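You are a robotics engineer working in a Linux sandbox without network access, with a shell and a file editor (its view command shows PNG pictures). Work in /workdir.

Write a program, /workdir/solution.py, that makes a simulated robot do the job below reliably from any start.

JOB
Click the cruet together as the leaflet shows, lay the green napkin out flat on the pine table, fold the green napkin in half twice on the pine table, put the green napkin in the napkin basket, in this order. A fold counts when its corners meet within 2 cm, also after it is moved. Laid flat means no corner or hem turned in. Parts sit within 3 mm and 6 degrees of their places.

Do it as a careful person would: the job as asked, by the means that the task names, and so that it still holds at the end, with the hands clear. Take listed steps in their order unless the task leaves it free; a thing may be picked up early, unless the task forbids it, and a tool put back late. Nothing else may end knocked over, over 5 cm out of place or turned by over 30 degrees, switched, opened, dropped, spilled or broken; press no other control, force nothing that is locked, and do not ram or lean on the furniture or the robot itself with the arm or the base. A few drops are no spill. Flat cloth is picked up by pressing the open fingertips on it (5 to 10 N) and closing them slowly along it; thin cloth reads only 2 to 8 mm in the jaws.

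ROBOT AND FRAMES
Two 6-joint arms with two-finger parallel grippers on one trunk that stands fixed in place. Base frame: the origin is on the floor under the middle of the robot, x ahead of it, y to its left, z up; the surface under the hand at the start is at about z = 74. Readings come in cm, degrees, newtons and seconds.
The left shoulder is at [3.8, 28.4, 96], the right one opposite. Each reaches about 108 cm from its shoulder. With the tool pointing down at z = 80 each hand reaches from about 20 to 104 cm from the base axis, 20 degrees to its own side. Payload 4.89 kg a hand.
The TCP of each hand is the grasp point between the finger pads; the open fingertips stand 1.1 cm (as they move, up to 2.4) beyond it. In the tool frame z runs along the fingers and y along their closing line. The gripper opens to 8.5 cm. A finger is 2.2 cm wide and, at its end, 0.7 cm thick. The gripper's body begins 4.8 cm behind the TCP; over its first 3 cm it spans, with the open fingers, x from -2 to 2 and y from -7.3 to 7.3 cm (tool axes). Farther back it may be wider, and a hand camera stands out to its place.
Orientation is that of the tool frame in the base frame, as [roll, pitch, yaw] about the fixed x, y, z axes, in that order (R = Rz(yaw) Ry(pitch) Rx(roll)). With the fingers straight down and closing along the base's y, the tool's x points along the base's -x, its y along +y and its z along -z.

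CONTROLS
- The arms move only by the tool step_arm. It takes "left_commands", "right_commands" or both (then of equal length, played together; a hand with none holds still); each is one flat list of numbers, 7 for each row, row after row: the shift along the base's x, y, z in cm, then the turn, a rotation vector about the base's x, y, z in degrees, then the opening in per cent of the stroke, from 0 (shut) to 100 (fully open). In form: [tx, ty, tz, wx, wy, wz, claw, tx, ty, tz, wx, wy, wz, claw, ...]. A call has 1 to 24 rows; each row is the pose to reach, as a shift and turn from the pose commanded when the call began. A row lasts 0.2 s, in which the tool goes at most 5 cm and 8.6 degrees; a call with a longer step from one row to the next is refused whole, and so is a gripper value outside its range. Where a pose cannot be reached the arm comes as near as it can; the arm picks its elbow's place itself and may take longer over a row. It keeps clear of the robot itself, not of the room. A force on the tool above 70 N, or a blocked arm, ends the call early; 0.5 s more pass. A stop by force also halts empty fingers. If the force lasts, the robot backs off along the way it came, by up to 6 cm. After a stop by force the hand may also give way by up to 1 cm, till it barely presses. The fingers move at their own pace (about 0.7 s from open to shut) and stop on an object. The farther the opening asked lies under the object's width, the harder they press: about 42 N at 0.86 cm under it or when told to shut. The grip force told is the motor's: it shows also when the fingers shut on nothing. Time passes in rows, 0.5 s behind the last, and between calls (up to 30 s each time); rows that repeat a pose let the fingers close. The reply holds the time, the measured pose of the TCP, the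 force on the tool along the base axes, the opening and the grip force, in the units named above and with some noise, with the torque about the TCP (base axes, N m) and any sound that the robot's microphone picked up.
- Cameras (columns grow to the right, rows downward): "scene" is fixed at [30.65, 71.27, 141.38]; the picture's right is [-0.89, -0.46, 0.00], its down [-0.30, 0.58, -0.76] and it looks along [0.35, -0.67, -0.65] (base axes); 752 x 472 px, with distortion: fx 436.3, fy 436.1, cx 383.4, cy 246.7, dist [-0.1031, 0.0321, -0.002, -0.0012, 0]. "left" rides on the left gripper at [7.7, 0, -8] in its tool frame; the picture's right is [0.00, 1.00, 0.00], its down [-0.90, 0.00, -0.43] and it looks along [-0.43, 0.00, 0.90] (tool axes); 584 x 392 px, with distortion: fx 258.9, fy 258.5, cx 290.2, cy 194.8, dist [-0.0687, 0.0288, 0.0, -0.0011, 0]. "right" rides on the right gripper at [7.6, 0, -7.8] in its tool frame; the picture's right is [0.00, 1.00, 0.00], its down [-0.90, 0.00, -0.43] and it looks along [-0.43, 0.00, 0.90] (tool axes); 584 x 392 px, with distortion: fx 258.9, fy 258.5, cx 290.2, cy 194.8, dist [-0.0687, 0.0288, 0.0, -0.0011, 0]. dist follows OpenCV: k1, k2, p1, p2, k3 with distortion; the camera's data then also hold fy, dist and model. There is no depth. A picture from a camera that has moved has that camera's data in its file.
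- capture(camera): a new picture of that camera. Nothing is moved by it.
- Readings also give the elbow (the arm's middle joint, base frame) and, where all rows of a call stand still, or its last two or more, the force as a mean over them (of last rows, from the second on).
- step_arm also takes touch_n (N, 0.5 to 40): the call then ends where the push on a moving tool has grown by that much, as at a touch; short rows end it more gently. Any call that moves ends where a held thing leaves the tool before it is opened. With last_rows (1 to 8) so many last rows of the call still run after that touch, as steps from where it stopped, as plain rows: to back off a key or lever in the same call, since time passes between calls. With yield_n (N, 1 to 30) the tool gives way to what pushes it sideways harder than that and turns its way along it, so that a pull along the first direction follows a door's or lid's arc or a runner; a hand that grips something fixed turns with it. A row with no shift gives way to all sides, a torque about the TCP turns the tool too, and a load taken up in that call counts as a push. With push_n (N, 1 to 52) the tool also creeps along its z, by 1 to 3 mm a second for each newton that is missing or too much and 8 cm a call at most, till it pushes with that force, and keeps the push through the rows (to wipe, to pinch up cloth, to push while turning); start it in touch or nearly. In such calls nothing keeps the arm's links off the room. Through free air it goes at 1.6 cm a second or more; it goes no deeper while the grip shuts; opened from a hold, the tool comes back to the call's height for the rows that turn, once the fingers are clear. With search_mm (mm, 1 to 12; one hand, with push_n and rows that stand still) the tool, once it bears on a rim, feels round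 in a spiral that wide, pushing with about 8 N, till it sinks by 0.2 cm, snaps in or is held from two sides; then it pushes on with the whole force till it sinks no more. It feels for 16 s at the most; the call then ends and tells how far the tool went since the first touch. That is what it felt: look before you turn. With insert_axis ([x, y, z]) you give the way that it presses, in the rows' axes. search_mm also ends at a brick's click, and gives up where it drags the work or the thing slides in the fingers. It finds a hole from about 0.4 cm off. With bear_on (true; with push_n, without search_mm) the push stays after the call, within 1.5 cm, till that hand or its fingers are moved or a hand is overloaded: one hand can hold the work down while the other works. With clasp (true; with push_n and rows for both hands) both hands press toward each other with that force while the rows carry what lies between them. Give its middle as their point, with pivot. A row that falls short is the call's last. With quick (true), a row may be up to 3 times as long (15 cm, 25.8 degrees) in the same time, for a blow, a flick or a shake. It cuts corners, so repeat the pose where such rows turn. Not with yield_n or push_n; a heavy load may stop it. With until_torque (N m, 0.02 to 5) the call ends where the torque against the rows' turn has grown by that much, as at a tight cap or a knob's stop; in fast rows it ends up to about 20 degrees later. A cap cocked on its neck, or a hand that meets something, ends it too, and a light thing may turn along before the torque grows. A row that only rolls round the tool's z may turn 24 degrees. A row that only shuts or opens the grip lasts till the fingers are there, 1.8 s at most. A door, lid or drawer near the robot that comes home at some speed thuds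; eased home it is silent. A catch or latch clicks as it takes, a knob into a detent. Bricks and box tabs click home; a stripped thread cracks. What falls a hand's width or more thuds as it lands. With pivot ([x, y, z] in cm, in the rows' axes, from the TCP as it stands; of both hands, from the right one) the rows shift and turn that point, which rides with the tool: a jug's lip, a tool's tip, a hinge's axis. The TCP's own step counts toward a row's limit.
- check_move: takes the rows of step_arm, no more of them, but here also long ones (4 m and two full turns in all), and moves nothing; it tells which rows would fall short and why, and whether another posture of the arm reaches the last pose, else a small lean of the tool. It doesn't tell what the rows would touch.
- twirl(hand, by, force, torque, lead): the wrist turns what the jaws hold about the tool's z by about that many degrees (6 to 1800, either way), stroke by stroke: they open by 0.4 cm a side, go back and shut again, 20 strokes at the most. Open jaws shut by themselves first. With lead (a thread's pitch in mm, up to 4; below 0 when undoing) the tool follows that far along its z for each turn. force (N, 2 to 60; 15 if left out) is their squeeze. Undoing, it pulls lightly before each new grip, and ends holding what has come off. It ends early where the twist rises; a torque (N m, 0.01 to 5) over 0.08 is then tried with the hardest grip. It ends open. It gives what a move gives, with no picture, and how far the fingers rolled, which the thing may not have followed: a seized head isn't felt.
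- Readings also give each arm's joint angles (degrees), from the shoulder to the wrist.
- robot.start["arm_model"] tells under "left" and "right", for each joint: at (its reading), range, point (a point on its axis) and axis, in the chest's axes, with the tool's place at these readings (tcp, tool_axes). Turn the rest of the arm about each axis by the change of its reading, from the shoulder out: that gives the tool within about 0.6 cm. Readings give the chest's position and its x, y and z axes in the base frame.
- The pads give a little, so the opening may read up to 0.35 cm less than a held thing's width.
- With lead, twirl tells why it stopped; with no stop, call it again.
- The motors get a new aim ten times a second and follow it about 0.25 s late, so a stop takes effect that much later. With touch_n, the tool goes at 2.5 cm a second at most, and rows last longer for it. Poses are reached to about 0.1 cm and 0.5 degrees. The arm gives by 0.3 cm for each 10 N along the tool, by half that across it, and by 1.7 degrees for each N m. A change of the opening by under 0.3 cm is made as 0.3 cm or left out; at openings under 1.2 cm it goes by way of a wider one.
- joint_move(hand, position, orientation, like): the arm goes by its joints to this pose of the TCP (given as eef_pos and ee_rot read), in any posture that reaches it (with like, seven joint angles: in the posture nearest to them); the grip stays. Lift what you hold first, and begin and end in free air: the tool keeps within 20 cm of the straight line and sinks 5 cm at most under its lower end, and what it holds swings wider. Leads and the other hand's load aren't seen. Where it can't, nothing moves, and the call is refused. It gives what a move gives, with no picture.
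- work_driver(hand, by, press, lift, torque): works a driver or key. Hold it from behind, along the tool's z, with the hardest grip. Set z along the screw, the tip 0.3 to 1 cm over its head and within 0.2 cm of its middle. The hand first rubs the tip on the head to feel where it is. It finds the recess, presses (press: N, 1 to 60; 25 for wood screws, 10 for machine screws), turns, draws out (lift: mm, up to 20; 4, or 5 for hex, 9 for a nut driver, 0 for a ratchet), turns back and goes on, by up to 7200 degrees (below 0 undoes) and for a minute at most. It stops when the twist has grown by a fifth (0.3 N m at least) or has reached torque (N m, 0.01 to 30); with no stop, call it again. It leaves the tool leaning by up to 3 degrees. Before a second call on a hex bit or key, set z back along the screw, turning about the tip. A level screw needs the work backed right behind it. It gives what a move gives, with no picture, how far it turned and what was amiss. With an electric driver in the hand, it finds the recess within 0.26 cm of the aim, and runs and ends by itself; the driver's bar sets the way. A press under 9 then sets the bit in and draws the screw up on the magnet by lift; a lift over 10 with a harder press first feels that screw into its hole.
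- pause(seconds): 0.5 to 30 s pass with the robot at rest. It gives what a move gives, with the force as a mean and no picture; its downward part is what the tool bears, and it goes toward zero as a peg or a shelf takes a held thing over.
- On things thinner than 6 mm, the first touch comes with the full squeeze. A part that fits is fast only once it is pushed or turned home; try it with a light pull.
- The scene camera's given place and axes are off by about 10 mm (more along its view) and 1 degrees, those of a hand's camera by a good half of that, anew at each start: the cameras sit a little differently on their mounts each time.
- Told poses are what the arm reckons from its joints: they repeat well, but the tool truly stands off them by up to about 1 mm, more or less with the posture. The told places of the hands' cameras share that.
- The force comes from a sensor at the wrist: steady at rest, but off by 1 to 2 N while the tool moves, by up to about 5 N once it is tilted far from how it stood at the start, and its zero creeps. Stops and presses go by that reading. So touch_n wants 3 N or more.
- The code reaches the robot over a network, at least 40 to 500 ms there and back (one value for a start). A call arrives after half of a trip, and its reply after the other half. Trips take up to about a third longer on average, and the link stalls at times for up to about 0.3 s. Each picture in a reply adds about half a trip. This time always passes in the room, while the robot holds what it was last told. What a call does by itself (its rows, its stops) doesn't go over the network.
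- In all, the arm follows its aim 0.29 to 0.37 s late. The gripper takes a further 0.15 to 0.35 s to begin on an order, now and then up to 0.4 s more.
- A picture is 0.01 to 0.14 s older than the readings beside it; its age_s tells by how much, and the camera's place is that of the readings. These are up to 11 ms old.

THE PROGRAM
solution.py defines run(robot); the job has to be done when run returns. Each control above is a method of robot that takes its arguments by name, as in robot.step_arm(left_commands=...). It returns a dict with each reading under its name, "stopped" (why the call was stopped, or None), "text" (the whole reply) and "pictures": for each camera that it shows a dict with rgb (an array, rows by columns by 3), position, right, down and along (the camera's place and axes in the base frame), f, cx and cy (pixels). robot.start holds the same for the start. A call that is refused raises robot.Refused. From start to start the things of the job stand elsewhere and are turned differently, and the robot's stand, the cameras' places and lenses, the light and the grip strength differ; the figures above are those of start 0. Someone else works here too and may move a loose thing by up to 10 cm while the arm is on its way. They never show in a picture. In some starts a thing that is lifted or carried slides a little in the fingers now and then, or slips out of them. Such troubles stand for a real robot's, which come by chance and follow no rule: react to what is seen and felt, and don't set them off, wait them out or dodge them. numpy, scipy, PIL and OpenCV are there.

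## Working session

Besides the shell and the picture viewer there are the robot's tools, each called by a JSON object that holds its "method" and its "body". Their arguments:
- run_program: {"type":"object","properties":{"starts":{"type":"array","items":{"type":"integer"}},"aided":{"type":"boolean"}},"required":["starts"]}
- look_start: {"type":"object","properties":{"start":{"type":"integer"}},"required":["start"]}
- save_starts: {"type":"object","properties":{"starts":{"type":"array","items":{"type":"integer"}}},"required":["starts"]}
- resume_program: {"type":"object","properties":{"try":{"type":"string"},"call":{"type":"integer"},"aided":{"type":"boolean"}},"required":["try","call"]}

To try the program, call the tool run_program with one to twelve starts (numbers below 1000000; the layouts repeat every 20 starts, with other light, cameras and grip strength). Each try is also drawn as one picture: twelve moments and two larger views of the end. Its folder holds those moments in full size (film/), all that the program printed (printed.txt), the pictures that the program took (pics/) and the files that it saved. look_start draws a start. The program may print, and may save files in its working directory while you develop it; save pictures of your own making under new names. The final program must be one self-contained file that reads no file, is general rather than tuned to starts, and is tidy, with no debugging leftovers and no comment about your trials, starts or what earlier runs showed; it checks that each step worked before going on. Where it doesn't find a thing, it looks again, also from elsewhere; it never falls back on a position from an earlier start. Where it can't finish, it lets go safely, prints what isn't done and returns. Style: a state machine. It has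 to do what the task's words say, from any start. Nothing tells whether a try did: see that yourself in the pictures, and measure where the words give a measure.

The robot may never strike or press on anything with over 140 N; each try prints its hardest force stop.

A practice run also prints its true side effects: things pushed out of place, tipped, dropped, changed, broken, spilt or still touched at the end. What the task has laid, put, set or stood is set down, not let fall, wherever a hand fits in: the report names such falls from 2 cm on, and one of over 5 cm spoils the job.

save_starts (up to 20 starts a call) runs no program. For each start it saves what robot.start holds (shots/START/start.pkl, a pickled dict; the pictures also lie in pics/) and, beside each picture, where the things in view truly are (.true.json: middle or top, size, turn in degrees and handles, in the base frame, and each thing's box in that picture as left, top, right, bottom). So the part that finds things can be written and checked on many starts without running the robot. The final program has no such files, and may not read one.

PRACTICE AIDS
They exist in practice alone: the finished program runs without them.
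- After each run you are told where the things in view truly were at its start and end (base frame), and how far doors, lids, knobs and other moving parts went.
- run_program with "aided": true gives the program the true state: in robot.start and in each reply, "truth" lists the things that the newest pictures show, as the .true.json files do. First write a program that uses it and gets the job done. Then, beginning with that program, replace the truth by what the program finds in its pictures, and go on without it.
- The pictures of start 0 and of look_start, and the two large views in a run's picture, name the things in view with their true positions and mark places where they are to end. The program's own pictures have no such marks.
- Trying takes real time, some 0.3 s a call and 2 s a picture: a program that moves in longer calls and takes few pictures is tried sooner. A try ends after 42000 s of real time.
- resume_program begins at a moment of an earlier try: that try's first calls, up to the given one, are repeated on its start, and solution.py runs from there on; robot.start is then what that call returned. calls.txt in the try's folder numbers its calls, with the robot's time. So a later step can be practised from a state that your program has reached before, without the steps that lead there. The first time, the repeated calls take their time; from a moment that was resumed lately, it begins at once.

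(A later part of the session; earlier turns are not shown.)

View /workdir/v/a.png

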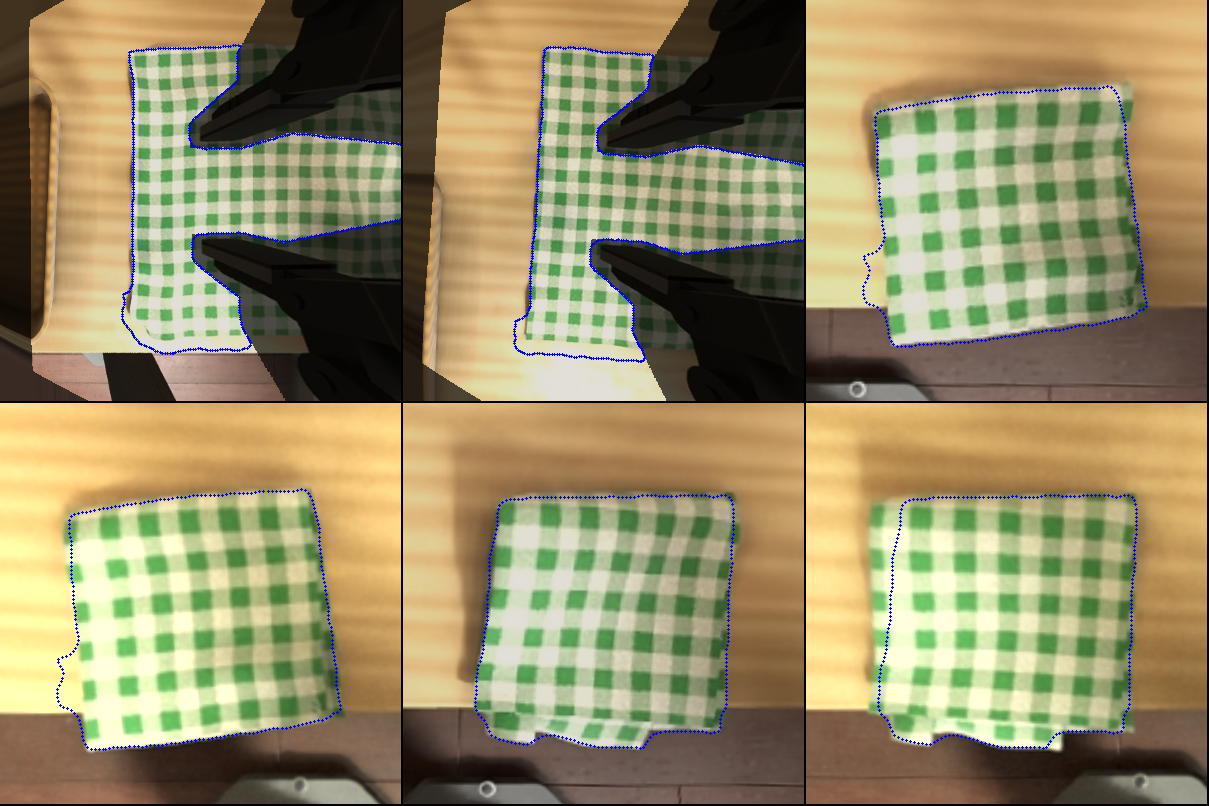

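```bash
cd /workdir && wc -l src/* && cat src/00_head.py src/10_rig.py
```

```text
    59 src/00_head.py
   232 src/10_rig.py
   159 src/20_view.py
   206 src/30_scene.py
   232 src/40_cruet.py
   163 src/50_cloth_vision.py
   214 src/60_cloth.py
   321 src/70_napkin.py
   216 src/90_main.py
   121 src/dev_base.py
   110 src/old_60_cloth.txt
   212 src/old_70_napkin.txt
    35 src/x0.py
    28 src/x1.py
    79 src/x10.py
   113 src/x11.py
    15 src/x12.py
    27 src/x13.py
    26 src/x14.py
    16 src/x15.py
     5 src/x16.py
    58 src/x17.py
    12 src/x18.py
    14 src/x19.py
    33 src/x2.py
    21 src/x20.py
    21 src/x21.py
    21 src/x22.py
    19 src/x23.py
    23 src/x24.py
     5 src/x25.py
     5 src/x26.py
    14 src/x27.py
     6 src/x28.py
    29 src/x29.py
    60 src/x3.py
     5 src/x30.py
    23 src/x4.py
    25 src/x5.py
    25 src/x6.py
    59 src/x7.py
    20 src/x8.py
    44 src/x9.py
    25 src/xb.py
    13 src/xl.py
    18 src/xr.py
    51 src/xs.py
     1 src/xv.py
  3239 total
"""Click the cruet together, lay the napkin flat, fold it twice and put it in the basket.

Lengths are in cm, angles in degrees and forces in N, all in the robot's base frame.
"""
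from collections import Counter, namedtuple
from itertools import combinations, permutations, product

import cv2
import numpy as np
from scipy import ndimage
from scipy.optimize import least_squares
from scipy.spatial import cKDTree
from scipy.spatial.transform import Rotation

LOG = open('log.txt', 'w')  # DEV
def log(*a): print(*[np.round(x, 2).tolist() if isinstance(x, (np.ndarray, float)) else x for x in a], file=LOG, flush=True)  # DEV
TRUTH = {}  # DEV

TABLE = 74.0
HANDS = ('left', 'right')
SIDE = {'left': 1, 'right': -1}
WIDE = 8.5
UP = np.array([0.0, 0.0, 1.0])


class Trouble(Exception):
    """A step cannot be finished."""


def unit(v):
    v = np.asarray(v, float)
    return v / max(np.linalg.norm(v), 1e-9)


def norm(v):
    return float(np.linalg.norm(v))


def heading(degrees):
    return np.array([np.cos(np.radians(degrees)), np.sin(np.radians(degrees))])


def bearing(v):
    return float(np.degrees(np.arctan2(v[1], v[0])))


def across(v):
    """The plane vector v, turned a quarter to the left."""
    return np.array([-v[1], v[0]])


def at(xy, z):
    return np.array([xy[0], xy[1], z], float)


def wrap(degrees, period=360):
    return (degrees + period / 2) % period - period / 2


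# ---------------------------------------------------------------- arms

Pose = namedtuple('Pose', 'pos rot opening', defaults=(None, None, None))


def down(yaw=0.0, pitch=0.0, lean=(0.0, 0.0)):
    """Fingers down. At yaw 0 they close along y with the camera toward the robot. A positive
    pitch swings them toward the camera's side; lean swings them toward the base's x and y."""
    turn = Rotation.from_rotvec([lean[1], -lean[0], 0], degrees=True)
    return (turn * Rotation.from_euler('yz', [pitch, yaw], degrees=True)).as_matrix() @ np.diag([-1.0, 1, -1])


def yaw_of(rot):
    return wrap(bearing(rot[:2, 1]) - 90)


def yaw_closing(direction, near=0.0):
    """The yaw nearest to `near` at which the fingers close along the direction."""
    return near + wrap(bearing(direction) - 90 - near, 180)


def tip(opening):
    """How far the fingertips stand beyond the TCP; they swing on an arc as they close."""
    return float(np.sqrt(5.715 ** 2 - (opening / 2 - 0.6) ** 2) - 3.3)


def reach_margin(hand, pos, rot):
    """How much the arm has to spare before it is stretched out."""
    wrist = pos - 24.2 * rot[:, 2] - [6.0, 42.0 * SIDE[hand], 96.0]
    radial = np.sqrt(max(wrist[0] ** 2 + wrist[1] ** 2 - 12.7 ** 2, 1.0))
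    outward = heading(bearing(wrist) + SIDE[hand] * np.degrees(np.arctan2(12.7, radial)))
    link = unit([-rot[2, 2], rot[:2, 2] @ outward])
    return 81.6 - norm(np.array([radial, wrist[2]]) - 10.0 * link)


def within_reach(hand, pose):
    """The pose, drawn toward the shoulder as far as the arm needs."""
    pos = np.array(pose.pos, float)
    while reach_margin(hand, pos, pose.rot) < 1.5:
        pos += unit([6.0, 42.0 * SIDE[hand], 96.0] - pos) * [1, 1, 0]
    return pose._replace(pos=pos)


def clearance(pos, yaw, opening, posts):
    """The least gap between a hand that points down and upright posts, given as (place, radius, top)."""
    half = opening / 2
    blocks = ((-1.1, 1.1, half + 0.8, -tip(opening)), (-1.4, 1.4, half + 2.2, 0.3),
              (-2.0, 2.0, max(half + 3.2, 6.3), 3.8), (-4.5, 4.5, 4.5, 6.5), (2.0, 10.5, 3.5, 5.0))
    if not posts:
        return np.inf
    places, radius, top = (np.array(column, float) for column in zip(*posts))
    x, y = ((places - pos[:2]) @ down(yaw)[:2, :2]).T
    return min(np.maximum(np.hypot(np.clip(x, back, front) - x, np.maximum(np.abs(y) - side, 0)) - radius,
                          pos[2] + low - top).min() for back, front, side, low in blocks)


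def hand_gap(left, right):
    """The least gap between the two hands at these poses; each hand is taken as a cluster of balls."""
    clusters = []
    for pos, rot, opening in (left, right):
        half = opening / 2
        jaw = np.array([(0, half + 0.4, 1.0, 1.2), (0, half + 1.2, -1.5, 1.5),
                        (0, max(4.4, half + 1.2), -4.5, 2.0), (0, max(4.4, half + 1.2), -7.5, 2.0)])
        body = [(0, 0, -9, 4.2), (0, 0, -14, 4.4), (0, 0, -19, 4.5), (0, 0, -24, 5.5), (8.3, 0, -9.3, 2.8), (5, 0, -11, 2)]
        balls = np.vstack([jaw, jaw * [1, -1, 1, 1], body])
        clusters.append((pos + balls[:, :3] @ rot.T, balls[:, 3]))
    (a, radii_a), (b, radii_b) = clusters
    return float((np.linalg.norm(a[:, None] - b, axis=-1) - radii_a[:, None] - radii_b).min())


class Rig:
    """Both arms, moved along absolute poses."""

    ROW = 0.2
    TRAVEL = TABLE + 18
    GIVE = 0.02

    def __init__(self, robot):
        self.robot = robot
        self.reply = robot.start
        if 'left_eef_pos' not in self.reply: self.reply = robot.pause(seconds=0.5)  # DEV
        self.aim = {h: Pose(*self.measured(h), 0.0 if self.grip(h) > 5 else self.width(h)) for h in HANDS}
        self.unsure = set()
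        self.heard = ''
        self.mount = {h: np.zeros(6) for h in HANDS}
        self.wood = {h: np.zeros(3) for h in HANDS}
        self.note(robot.start)  # DEV

    def note(self, o):  # DEV
        t = o.get('truth') or []  # DEV
        TRUTH.update({x['name']: x for x in (t['things'] if isinstance(t, dict) else t)})  # DEV

    def measured(self, hand):
        rot = Rotation.from_euler('xyz', self.reply[hand + '_ee_rot'], degrees=True).as_matrix()
        return np.array(self.reply[hand + '_eef_pos']), rot

    def pos(self, hand):
        return self.measured(hand)[0]

    def force(self, hand):
        return np.array(self.reply[hand + '_ft_force'])

    def width(self, hand):
        return self.reply[hand + '_gripper_width']

    def grip(self, hand):
        return self.reply[hand + '_grasp_force']

    def move(self, paths, speed=20.0, hold=0, jaw_speed=None, **options):
        """Lead the hands together through their lists of poses; a field left out stays as it is.
        Returns None, or why the move ended early."""
        rows = self._rows(paths, speed, jaw_speed)
        rows = rows or [{h: self.aim[h] for h in paths}]
        rows += [rows[-1]] * hold
        self.heard = ''
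        gaps = [hand_gap(*(row.get(h, self.aim[h]) for h in HANDS)) for row in [self.aim] + rows]
        if min(gaps) < min(0, gaps[0] - 0.1):
            log('TOO CLOSE', min(gaps), [p.pos for p in rows[-1].values()])  # DEV
            return 'the hands would meet'
        for first in range(0, len(rows), 24):
            reason = self._play(rows[first:first + 24], options)
            if reason:
                return reason
        return None

    def go(self, hand, pos=None, rot=None, opening=None, **options):
        return self.move({hand: [Pose(pos, rot, opening)]}, **options)

    def shift(self, hands, step, opening=None, **options):
        hands = [hands] if isinstance(hands, str) else hands
        return self.move({h: [Pose(self.aim[h].pos + step, None, opening)] for h in hands}, **options)

    def go_exactly(self, hand, pos, rot=None, opening=None, speed=15.0):
        """Move through free air and take out what error is left."""
        reason = self.go(hand, pos, rot, opening, speed=speed, hold=2)
        if not reason and norm(self.pos(hand) - pos) > 0.025:
            self.aim[hand] = self.aim[hand]._replace(pos=self.pos(hand))
            reason = self.go(hand, pos, hold=1)
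        return reason

    def travel(self, goals, above=TRAVEL, **options):
        """Bring hands to their poses by way of a safe height, turning the wrist through its middle."""
        paths = {}
        for hand, goal in goals.items():
            now = self.aim[hand]
            rot = now.rot if goal.rot is None else goal.rot
            far = norm((goal.pos - now.pos)[:2]) > 2 or Rotation.from_matrix(rot @ now.rot.T).magnitude() > 0.1
            first, last = (at(pos, max(pos[2], above * far)) for pos in (now.pos, goal.pos))
            half = Rotation.from_matrix([now.rot, rot]).mean().as_matrix()
            if abs(yaw_of(rot) - yaw_of(now.rot)) > 150:
                half = down((yaw_of(rot) + yaw_of(now.rot)) / 2)
            way = Pose(first, now.rot), Pose((first + last) / 2, half, goal.opening), Pose(last, rot)
            paths[hand] = [within_reach(hand, pose) if far else pose for pose in way] + [Pose(goal.pos)]
        return self.move(paths, speed=24.0, **{'hold': 1, **options})

    def park(self, *hands):
        goals = {h: Pose(np.array([48.0, 52.0 * SIDE[h], 106.0]), down(), WIDE) for h in hands}
        goals = {h: goal for h, goal in goals.items() if norm(goal.pos - self.aim[h].pos) > 1}
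        if goals:
            self.travel(goals, hold=0)

    def set_down(self):
        """Lower whatever a hand still holds until it rests on something, and let go of it."""
        for hand in HANDS:
            if self.grip(hand) > 3.5 and self.width(hand) > 0.05:
                self.go(hand, at(self.aim[hand].pos, TABLE + 3), touch_n=5)
                self.go(hand, opening=min(self.width(hand) + 1.5, WIDE), hold=2)
                self.shift(hand, 12 * UP, speed=10)

    def view(self, hand, target, distance, yaw=0.0, pitch=25.5):
        """A picture of the target with the hand open and empty."""
        pose = within_reach(hand, camera_pose(target, distance, yaw, pitch))
        self.travel({hand: pose._replace(opening=WIDE)})
        return self.look(hand)

    def look(self, camera):
        reply = self.robot.capture(camera=camera)
        self.note(reply)  # DEV
        log('   pic', self.robot._n, camera)  # DEV
        return View(reply['pictures'][camera], self.mount[camera], self.wood[camera], self.width(camera),
                    holding=self.grip(camera) > 3)

    def _rows(self, paths, speed, jaw_speed):
        rows, last = [], {h: self.aim[h] for h in paths}
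        for poses in zip(*paths.values()):
            goal = {h: Pose(*(old if new is None else new for old, new in zip(last[h], pose)))
                    for h, pose in zip(paths, poses)}
            step = {h: np.asarray(goal[h].pos, float) - last[h].pos for h in paths}
            turn = {h: Rotation.from_matrix(goal[h].rot @ last[h].rot.T).as_rotvec(degrees=True) for h in paths}
            jaws = {h: goal[h].opening - last[h].opening for h in paths}
            count = max(max(norm(step[h]) / (speed * self.ROW), norm(turn[h]) / 8.0,
                            abs(jaws[h]) / (jaw_speed * self.ROW) if jaw_speed else 0.0) for h in paths)
            count = int(np.ceil(max(count, max(abs(change) for change in jaws.values()) > 0) - 1e-6))
            for share in np.arange(1, count + 1) / count:
                rows.append({h: Pose(last[h].pos + share * step[h],
                                     Rotation.from_rotvec(share * turn[h], degrees=True).as_matrix() @ last[h].rot,
                                     last[h].opening + jaws[h] * (share if jaw_speed else 1.0)) for h in paths})
            last = goal
        return rows

    def _play(self, rows, options):
        commands = {}
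        for hand in rows[0]:
            flat, base = [], self.aim[hand]
            for pos, rot, opening in (row[hand] for row in rows):
                turn = Rotation.from_matrix(rot @ base.rot.T).as_rotvec(degrees=True)
                flat += [*(pos - base.pos), *turn, np.clip(100 * opening / WIDE, 0, 100)]
            commands[hand + '_commands'] = [float(x) for x in flat]
        self.reply = self.robot.step_arm(**commands, **options)
        reason = self.reply['stopped']
        self.heard += ' '.join(line for line in self.reply['text'].split('\n') if line.startswith('heard'))
        for hand, goal in rows[-1].items():
            pos, rot = self.measured(hand)
            force = self.force(hand)
            loaded = norm(force) > 3
            yielded = pos - self.GIVE * force * loaded
            turned = np.degrees(Rotation.from_matrix(rot @ goal.rot.T).magnitude()) > 3
            short = norm(yielded - goal.pos) > 1.2 or turned
            if self.reply['stopped'] or short or 'push_n' in options:
                goal = Pose(yielded, rot if turned else goal.rot, goal.opening)
                self.unsure.add(hand)
                if short and not reason and 'push_n' not in options:
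                    reason = 'fell short'
            elif hand in self.unsure and not loaded:
                goal = goal._replace(pos=pos)
                self.unsure.discard(hand)
            self.aim[hand] = goal
        o = self.reply; extra = [l[:160] for l in o['text'].split('\n') if not l.startswith(('left', 'right', 'chest', 'time', 'stopped', 'stops so'))]  # DEV
        log(f"#{self.robot._n} t={o['time']}", *[f"{h[0]} {o[h+'_eef_pos']} F{o[h+'_ft_force']} w{o[h+'_gripper_width']} g{o[h+'_grasp_force']}" for h in rows[0]], ' '.join(options), (reason or '')[:75], extra or '')  # DEV
        return reason
```

```bash
cd /workdir && cat src/50_cloth_vision.py
```

```text
# ---------------------------------------------------------------- seeing the napkin

SIZE = 30.0


def greenness(tone):
    return tone[..., 1] - 0.15 - np.maximum(tone[..., 0], tone[..., 2] - 0.48)


def disc(radius):
    return cv2.getStructuringElement(cv2.MORPH_ELLIPSE, (2 * int(round(radius)) + 1,) * 2)


def morph(mask, operation, radius):
    return cv2.morphologyEx(mask.astype(np.uint8), operation, disc(radius)) > 0


def largest(mask):
    labels, count = ndimage.label(mask)
    return labels == 1 + np.argmax(np.bincount(labels.ravel())[1:]) if count else mask > 0


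def green_patch(views, sheet, edge):
    """The places on the table that the napkin roughly covers."""
    green = blur(greenness(mean_tone(views, sheet.points(TABLE + 0.5))), 0.8) > 0.08
    return sheet.xy[largest(morph(green & in_reach(sheet.xy, edge, 48), cv2.MORPH_CLOSE, 1.5 / sheet.step))]


def local_mean(image, weights, sigma, spare=1e-9):
    small = lambda layer: cv2.resize(np.float32(layer), None, fx=0.25, fy=0.25, interpolation=cv2.INTER_AREA)
    mean = blur(small(image * weights), sigma / 4) / (blur(small(weights), sigma / 4) + spare)
    return cv2.resize(mean, image.shape[::-1])


class Outline:
    """The napkin's outline on a level, as points at even steps, anticlockwise.
    It is followed over the table's edge for as far as `beyond`."""

    STEP = 0.25

    def __init__(self, views, centre, edge, z=TABLE + 0.2, beyond=0.0):
        self.views = views
        self.sheet = sheet = Sheet(centre, 30, 0.125)
        cells = 1 / sheet.step
        samples = [view.sample(sheet.points(z)) for view in views]
        green = sum(seen & (blur(greenness(tone), 1.2) > 0.08) for tone, seen in samples)
        green = largest(morph((green > 0) & in_reach(sheet.xy, edge, 48), cv2.MORPH_CLOSE, 1.5 * cells))
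        on_table = sheet.xy[..., 0] > edge
        near = ndimage.binary_fill_holes(morph(green, cv2.MORPH_DILATE, 1.3 * cells)) & on_table
        core = morph(near, cv2.MORPH_ERODE, 2.3 * cells)
        near |= ~on_table & (sheet.xy[..., 0] > edge - beyond) & near[np.argmax(on_table[:, 0]) + int(cells)]
        cloth, known, weave = near.copy(), ~near, 0j * near
        for tone, seen in samples:
            if not (seen & core).any():
                continue
            cool = blur(tone[..., 1:].mean(-1) - tone[..., 0], 1.0)
            cool -= local_mean(cool, seen & ~near & (np.abs(cool) < 0.16) & (tone[..., 1] > -1.2), 4 * cells, 0.01)
            lit = blur(tone[..., 1], 1.0) > np.median(tone[seen & core, 1]) - 0.7
            cloth &= ~seen | ((cool > 0.38 * local_mean(cool, seen & core, 2 * cells)) & (on_table | lit))
            known |= seen
            bend = blur(tone[..., 0], 0.5 * cells)
            for _ in range(2):
                bend = np.gradient(bend, axis=0) + 1j * np.gradient(bend, axis=1)
            weave += morph(seen, cv2.MORPH_ERODE, cells) * bend ** 2 / (np.abs(bend) + 1e-6)
        cloth = morph(morph(cloth & known, cv2.MORPH_OPEN, 0.15 * cells), cv2.MORPH_CLOSE, 0.9 * cells)
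        self.mask = ndimage.binary_fill_holes(largest(cloth))
        self.area = self.mask.sum() * sheet.step ** 2
        self.whole = self.area > 40 and not (morph(self.mask, cv2.MORPH_DILATE, 2) & ~known).any()
        if self.area > 40:
            self._trace(weave * morph(self.mask, cv2.MORPH_ERODE, 0.8 * cells))

    def _trace(self, weave):
        sheet = self.sheet
        self.depth = ndimage.distance_transform_edt(self.mask) * sheet.step
        rim = cv2.findContours(self.mask.astype(np.uint8), cv2.RETR_EXTERNAL, cv2.CHAIN_APPROX_NONE)[0][0]
        rim = ndimage.gaussian_filter1d(sheet.place(rim[:, 0, ::-1]) @ [1, 1j], 1.5, mode='wrap')
        way = np.r_[0, np.cumsum(np.abs(np.roll(rim, -1) - rim))]
        rim = np.interp(np.arange(0, way[-1], self.STEP), way, np.r_[rim, rim[0]])
        self.points = np.column_stack([rim.real, rim.imag])

        def ahead(length):
            return np.roll(rim, -int(length / self.STEP))

        self.turn = np.angle((ahead(2.5) - ahead(0.5)) / (ahead(-0.5) - ahead(-2.5)), deg=True)
        tangent = np.exp(1j * np.angle(ahead(1.25) - ahead(-1.25)))
        inside = rim + 1.5j * tangent
        parts = [sheet.read(blur(part, 1.1 / sheet.step), np.column_stack([inside.real, inside.imag]))
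                 for part in (weave.real, weave.imag, np.abs(weave))]
        self.hemlike = np.clip(((parts[0] + 1j * parts[1]) / tangent ** 4).real / (0.7 * parts[2] + 1e-6), -1, 1)

    def fit(self, size=None):
        """The corners of a rectangle laid on the outline, anticlockwise from the near right one."""
        rim = self.points @ [1, 1j]
        chords = np.roll(rim, -16) - rim
        axis = np.exp(0.25j * np.angle((chords ** 4).sum()))
        local, along = rim / axis, chords / axis
        sides = [np.median((local / out).real[(along / out).imag > 0.7 * np.abs(along)]) for out in (1, 1j, -1, -1j)]
        middle = (sides[0] - sides[2] + 1j * (sides[1] - sides[3])) / 2
        self.extent = np.array([sides[0] + sides[2], sides[1] + sides[3]])
        length, width = self.extent if size is None else size
        corners = axis * (middle + np.array([-1 - 1j, 1 - 1j, 1 + 1j, -1 + 1j]).view(float).reshape(4, 2) @ [length / 2, 0.5j * width])
        return np.column_stack([corners.real, corners.imag])

    def corners(self):
        """The points that stand out farthest toward the rectangle's corners."""
        ideal = self.fit()
        outward = [unit(ideal[k] - ideal[k - 1]) + unit(ideal[k] - ideal[k - 3]) for k in range(4)]
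        return self.points[np.argmax(self.points @ np.transpose(outward), axis=0)]

    def nearest(self, point):
        return self.points[np.argmin(np.linalg.norm(self.points - point, axis=1))]

    def cornerness(self):
        """At the outline's sharp bends, how much they look like the napkin's own corners; elsewhere 0."""
        legs = ndimage.uniform_filter1d(self.hemlike, 10, mode='wrap')
        woven = np.minimum(np.roll(legs, 10), np.roll(legs, -10)).clip(0, 1)
        turn = ndimage.gaussian_filter1d(self.turn, 2, mode='wrap')
        peaks = turn == ndimage.maximum_filter1d(turn, 17, mode='wrap')
        return peaks * ((turn - 35) / 40).clip(0, 1) * (0.3 + 0.7 * woven)

    def grip_at(self, index, sense):
        """Where to pinch next to a point of the outline, and the way from there along the hem."""
        start, first, last = (self.points[(index + sense * steps) % len(self.points)] for steps in (0, 4, 24))
        way = unit(last - first)
        inward = sense * across(way)
        for along, inside in sorted(product((3.3, 3.9, 4.5, 5.1), (1.2, 1.7, 2.2, 2.8)), key=sum):
            point = start + along * way + ((first - start) @ inward + inside) * inward
            if self.sheet.read(self.depth, np.array([point - 2.3 * way, point + 2.3 * way])).min() > 0.6:
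                break
        return point, way

    def agreement(self, point, radius, z):
        """How alike two pictures show the cloth round a point, if it lies at that height."""
        sheet = Sheet(point, radius, 0.1)
        (first, seen), (second, also_seen) = (view.sample(sheet.points(z)) for view in self.views[-2:])
        patch = seen & also_seen & (np.linalg.norm(sheet.xy - point, axis=-1) < radius)
        return np.corrcoef(blur(first[..., 0], 2)[patch], blur(second[..., 0], 2)[patch])[0, 1] if patch.sum() > 100 else 1.0

    def flaws(self):
        """For a napkin that is nearly flat, its corners that are blunt, drawn in or curled up; otherwise None."""
        points = self.corners()
        sides = np.linalg.norm(points - np.roll(points, 1, axis=0), axis=1)
        off = np.linalg.norm(points - self.fit(self.extent.clip(SIZE - 1.2, SIZE)), axis=1)
        log('FLAT?', round(self.area / 900, 3), self.extent, 'sides', sides, 'off', off)  # DEV
        if self.area < 0.89 * SIZE ** 2 or self.extent.min() < SIZE - 2.2 or sides.min() < SIZE - 5:
            return None
        middle = points.mean(0)
        level = max(TABLE + np.arange(-0.3, 0.8, 0.1), key=lambda z: self.agreement(middle, 6, z))
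        lying = np.array([self.agreement(point + 1.3 * unit(middle - point), 1.3, level + 0.05) for point in points])
        log('LYING', lying, level)  # DEV
        short = np.minimum(sides, np.roll(sides, -1)) < SIZE - 2.4
        return list(np.flatnonzero((lying < 0.75) | (off > np.where(short, 0.8, 1.2))))

    def is_folded(self, length, width):
        """Whether it fills a rectangle of about that size and stands out nowhere."""
        ideal = self.fit()
        along = unit(ideal[1] - ideal[0])
        bounds = np.ptp(self.points @ np.array([along, across(along)]).T, axis=0)
        filled = self.area / bounds.prod()
        log('FOLDED?', self.extent, bounds, filled)  # DEV
        return filled > 0.8 and (bounds < [length + 1.6, width + 1.6]).all() and (bounds > [length - 4, width - 4]).all()
```

```bash
cd /workdir && cat src/60_cloth.py
```

```text
# ---------------------------------------------------------------- hands on cloth

# still: the way from the point to the finger that stays where it is while the other one closes, or zero.
Pinch = namedtuple('Pinch', 'point yaw span still', defaults=(4.6, np.zeros(2)))
AHEAD = np.array([1.0, 0.0])
LEFT = np.array([0.0, 1.0])
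TILT = 35  # of the fingers at the table's edge


def tips_offset(rot, opening):
    """From the TCP to the middle of the fingertips, at the height of their lowest edge."""
    return tip(opening) * rot[:, 2] - 1.1 * abs(rot[2, 0]) * UP


def reaching(hand, point, yaw, lean=(0.0, 0.0), opening=None, level=False):
    """The pose with the fingertips at a point, leaning away from the shoulder as far as the arm needs.
    With level, it leans for that only so that both fingertips stay equally high."""
    outward = unit(point[:2] - [6.0, 42.0 * SIDE[hand]])
    if level:
        outward = heading(yaw) * np.sign(heading(yaw) @ outward)
    for extra in range(0, 41, 2):
        rot = down(yaw, lean=lean + extra * outward)
        pose = Pose(point - tips_offset(rot, opening or 0.0), rot, opening)
        if reach_margin(hand, pose.pos, rot) > 1.5:
            break
    return pose


def lean_apart(hand, line, yaw):
    """Hands that are close together lean apart, and to their own sides where one stands behind the other."""
    needed = 12.8 + 0.8 * abs(across(heading(yaw)) @ unit(line))
    behind = np.clip((abs(unit(line)[0]) - 0.8) / 0.15, 0, 1) * np.clip((27 - norm(line)) / 4, 0, 1)
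    return -SIDE[hand] * (np.array([0, 12 * behind]) + 4.5 * max(needed - norm(line), 0) * unit(line))


def pinch_poses(pinches, height, span=None, shift=0.0, tilt=0.0):
    """The poses with the fingertips at that height; tilt is a lean along the closing line."""
    line = sum(SIDE[h] * p.point for h, p in pinches.items()) * (len(pinches) == 2)
    leans = {h: heading(p.yaw) * (heading(p.yaw) @ lean_apart(h, line, p.yaw)) + tilt for h, p in pinches.items()}
    return {h: reaching(h, at(p.point + shift, height), p.yaw, leans[h], p.span if span is None else span, level=True)
            for h, p in pinches.items()}


def through(*stages):
    """Paths for the hands from stages that give a pose for each."""
    return {h: [stage[h] for stage in stages] for h in stages[0]}


class Hands:
    """Pinches cloth with one hand or both, and carries it by the line between them."""

    def __init__(self, rig):
        self.rig = rig
        self.pinches = {}

    def holding(self, least=0.025):
        return [h for h in HANDS if least < self.rig.width(h) < 1.9 and self.rig.grip(h) > 3.5]

    def tips(self, hand):
        pos, rot, opening = self.rig.aim[hand]
        return pos + tips_offset(rot, opening)

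    def come_over(self, pinches, height=TABLE + 5):
        """Bring the fingertips over their points, the hands closing in from both sides. Returns whether they got there."""
        rig, middle = self.rig, np.mean([p.point for p in pinches.values()], 0)
        rig.park(*(h for h in HANDS if h not in pinches))
        apart = {h: p._replace(point=p.point + 7 * unit(p.point - middle)) for h, p in pinches.items()}
        high = {h: within_reach(h, pose) for h, pose in pinch_poses(apart, TABLE + 12).items()}
        return not (rig.travel(high, above=TABLE + 14, hold=0)
                    or rig.move(through(pinch_poses(pinches, height)), speed=14, hold=1))

    def take(self, pinches, force=7, floor=TABLE):
        """Press the open fingertips on the cloth and close them along it. Returns whether all hands hold it."""
        rig, self.pinches, todo = self.rig, dict(pinches), list(pinches)
        for _ in range(3):
            poses = pinch_poses(self.pinches, floor + 0.8)
            rig.move({h: [poses[h]] for h in todo}, speed=2.5, touch_n=8)
            if max(self.tips(h)[2] for h in todo) > floor + 2.6:
                break
            rig.move({h: [Pose()] for h in todo}, hold=2, push_n=force)
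            rig.move({h: [Pose(rig.aim[h].pos + at(p.still * (p.span - 0.55) / 2, 0), None, 0.55)]
                      for h, p in self.pinches.items() if h in todo}, jaw_speed=3.0, push_n=force)
            log('STAGE1', {h: (rig.width(h), rig.grip(h)) for h in todo})  # DEV
            self.clamp(todo, 0.8)
            todo = [h for h in todo if h not in self.holding(0.11)]
            if not todo:
                self.find_line()
                return True
            for h in todo:
                p = self.pinches[h]
                self.pinches[h] = p._replace(point=p.point + 0.55 * p.still, span=min(p.span + 1.1, 7.5))
            rig.move({h: [Pose(opening=self.pinches[h].span), pose] for h, pose in pinch_poses(self.pinches, floor + 3).items()
                      if h in todo}, speed=6, hold=2)
        self.let_go(list(pinches))
        return False

    def clamp(self, hands, lift):
        """Shut the nearly closed fingers and ease off the table. Where the grip stays weak, close anew:
        only a first touch on something thin comes with the full squeeze."""
        rig = self.rig
        rig.move({h: [Pose(opening=0.0)] for h in hands})
        rig.move({h: [Pose(rig.pos(h) + lift * UP)] for h in hands}, speed=5, hold=2)
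        weak = [h for h in hands if rig.width(h) > 0.1 and rig.grip(h) < 7]
        for opening in (1.4, 0.55, 0.0) if weak else ():
            rig.shift(weak, 0.05 * UP, opening, hold=3)
        log('PINCH', {h: rig.width(h) for h in hands}, [rig.grip(h) for h in hands], 'REGRIP' * len(weak))  # DEV

    def take_overhang(self, pinches, overhang, thickness):
        """Take all layers by their faces where they stand out over the table's edge: the lower finger comes
        up under them and the upper one closes on it. Returns whether both hands hold cloth."""
        def stage(ahead, height, span=WIDE):
            middle = np.array([ahead, TABLE + height]) + span / 2 * heading(TILT)
            return pinch_poses(pinches, middle[1], span, middle[0] * AHEAD, TILT * AHEAD)

        rig, level, under = self.rig, 0.2 + thickness / 2, min(-0.4, 1.8 - overhang)
        if (rig.travel(stage(-4.8, 5), above=TABLE + 14, hold=0)
                or rig.move(through(stage(-4.8, -2.8), stage(under, -2.8)), speed=9)):
            rig.move(through(stage(-4.8, 5)), speed=9)
            return False
        report(self, 'under')  # DEV
        rig.move(through(stage(under, -1.6), stage(-0.4, level)), speed=4)
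        report(self, 'raised')  # DEV
        rig.move(through(stage(-0.4, level, 0.55)), jaw_speed=5.0, hold=2)
        self.clamp(HANDS, 0.5)
        if len(self.holding(0.05)) < 2:
            self.let_go(HANDS, 3.0, -2 * AHEAD)
            return False
        self.find_line()
        return True

    def set_hem_down(self, onward, flap, floor):
        """Let go of a held hem and stroke the flap that stands up from it down with the closed fingertips."""
        rig = self.rig
        pinches = {h: Pinch(self.centre + SIDE[h] * self.half * heading(self.angle), self.angle + self.turns[h], 0.0) for h in HANDS}

        def stages(*places):
            return through(*(pinch_poses(pinches, floor + height, shift=ahead * onward) for ahead, height in places))

        self.let_go(HANDS, 2.0, onward)
        report(self, 'released')  # DEV
        rig.move(stages((flap - 1.2, 5), (flap - 1.2, 2.8), (flap - 0.3, 1.2)), speed=9)
        rig.move(stages((flap - 0.3, 0.5)), speed=2.5, hold=2)
        rig.move(stages((flap - 0.3, 7)), speed=12)

    def push(self, pinches, steps):
        """Set the closed fingertips on the table and slide each along it by its step."""
        ends = {h: p._replace(point=p.point + steps[h]) for h, p in pinches.items()}
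        if self.come_over(pinches, TABLE + 1.2):
            self.rig.move(through(*(pinch_poses(places, TABLE - 0.05) for places in (pinches, ends))), speed=3, hold=1)
            report(self, 'pushed')  # DEV
            self.rise(HANDS, -0.5 * unit(steps['left']))

    def find_line(self):
        self.hands = self.holding()
        ends = np.array([self.tips(h) for h in self.hands])
        line = (ends[0] - ends[-1])[:2]
        self.centre, self.height, self.half = ends.mean(0)[:2], ends[0, 2] - TABLE, norm(line) / 2
        self.angle = wrap(bearing(line) - 90) + 90 if self.half else yaw_of(self.rig.aim[self.hands[0]].rot)
        self.turns = {h: wrap(yaw_of(self.rig.aim[h].rot) - self.angle + 90) - 90 for h in self.hands}

    def lead(self, stations, lean=(0.0, 0.0), **options):
        """Move the held line through stations: its middle, its height over the table and its bearing.
        Returns whether it got there with the cloth still in all hands."""
        paths = {h: [] for h in self.hands}
        for centre, height, angle in stations:
            count = 1 + int(abs(angle - self.angle) / 15)
            for share in np.arange(1, count + 1) / count:
                middle, level, turn = (old + share * (np.asarray(new) - old) for old, new in
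                                       ((self.centre, centre), (self.height, height), (self.angle, angle)))
                arm = self.half * heading(turn)
                for h in self.hands:
                    paths[h].append(reaching(h, at(middle + SIDE[h] * arm, TABLE + level), turn + self.turns[h],
                                             lean + lean_apart(h, 2 * arm, turn + self.turns[h])))
            self.centre, self.height, self.angle = np.asarray(centre, float), height, angle
        reason = self.rig.move(paths, **options)
        return self.holding() == self.hands and (not reason or 'touch_n' in options)

    def stretch(self, length):
        """Turn the fingers to close along the held line, and draw it just taut."""
        rig, here = self.rig, [(self.centre, self.height, self.angle)]
        self.turns = dict.fromkeys(HANDS, -90.0)
        if not self.lead(here, hold=2):
            return False
        self.half = max(length / 2, self.half)
        held = self.lead(here, speed=1.5, touch_n=2.5)
        pull = (rig.force('right') - rig.force('left'))[:2] @ heading(self.angle) / 2
        self.half = norm(self.tips('left') - self.tips('right')) / 2 - 0.1 - 0.05 * max(pull, 0)
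        log('STRETCH', 2 * self.half, pull)  # DEV
        return held

    def unpinch(self):
        """Set the fingertips down, open them outward along the line and sweep what was pinched up flat."""
        rig = self.rig
        outward = {h: at(SIDE[h] * heading(self.angle), 0) for h in HANDS}
        rig.move({h: [Pose(rig.aim[h].pos + (TABLE + 0.45 - self.tips(h)[2]) * UP)] for h in HANDS}, speed=6)
        rig.move({h: [Pose()] for h in HANDS}, hold=2, push_n=6)
        spans = {h: min(self.pinches[h].span + 1.0, 7.0) for h in HANDS}
        rig.move({h: [Pose(rig.aim[h].pos + outward[h] * span / 2, None, span)] for h, span in spans.items()},
                 jaw_speed=3.0, hold=1, push_n=6)
        rig.move({h: [reaching(h, at(self.tips(h), TABLE + 0.5), yaw_of(rig.aim[h].rot), opening=span, level=True)]
                  for h, span in spans.items()}, speed=5)
        rig.move({h: [Pose(rig.aim[h].pos + (span + 0.5) * outward[h])] for h, span in spans.items()}, speed=2.5, touch_n=14)
        self.rise(HANDS)

    def let_go(self, hands, opening=2.0, onward=(0.0, 0.0)):
        self.rig.move({h: [Pose(opening=max(opening, self.rig.aim[h].opening))] for h in hands}, hold=2)
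        self.rise(hands, onward)

    def rise(self, hands, onward=(0.0, 0.0)):
        rig = self.rig
        rig.move({h: [Pose(rig.pos(h) + at(onward, 1.0)), within_reach(h, rig.aim[h]._replace(pos=rig.pos(h) + at(onward, 8)))]
                  for h in hands}, speed=10)
```

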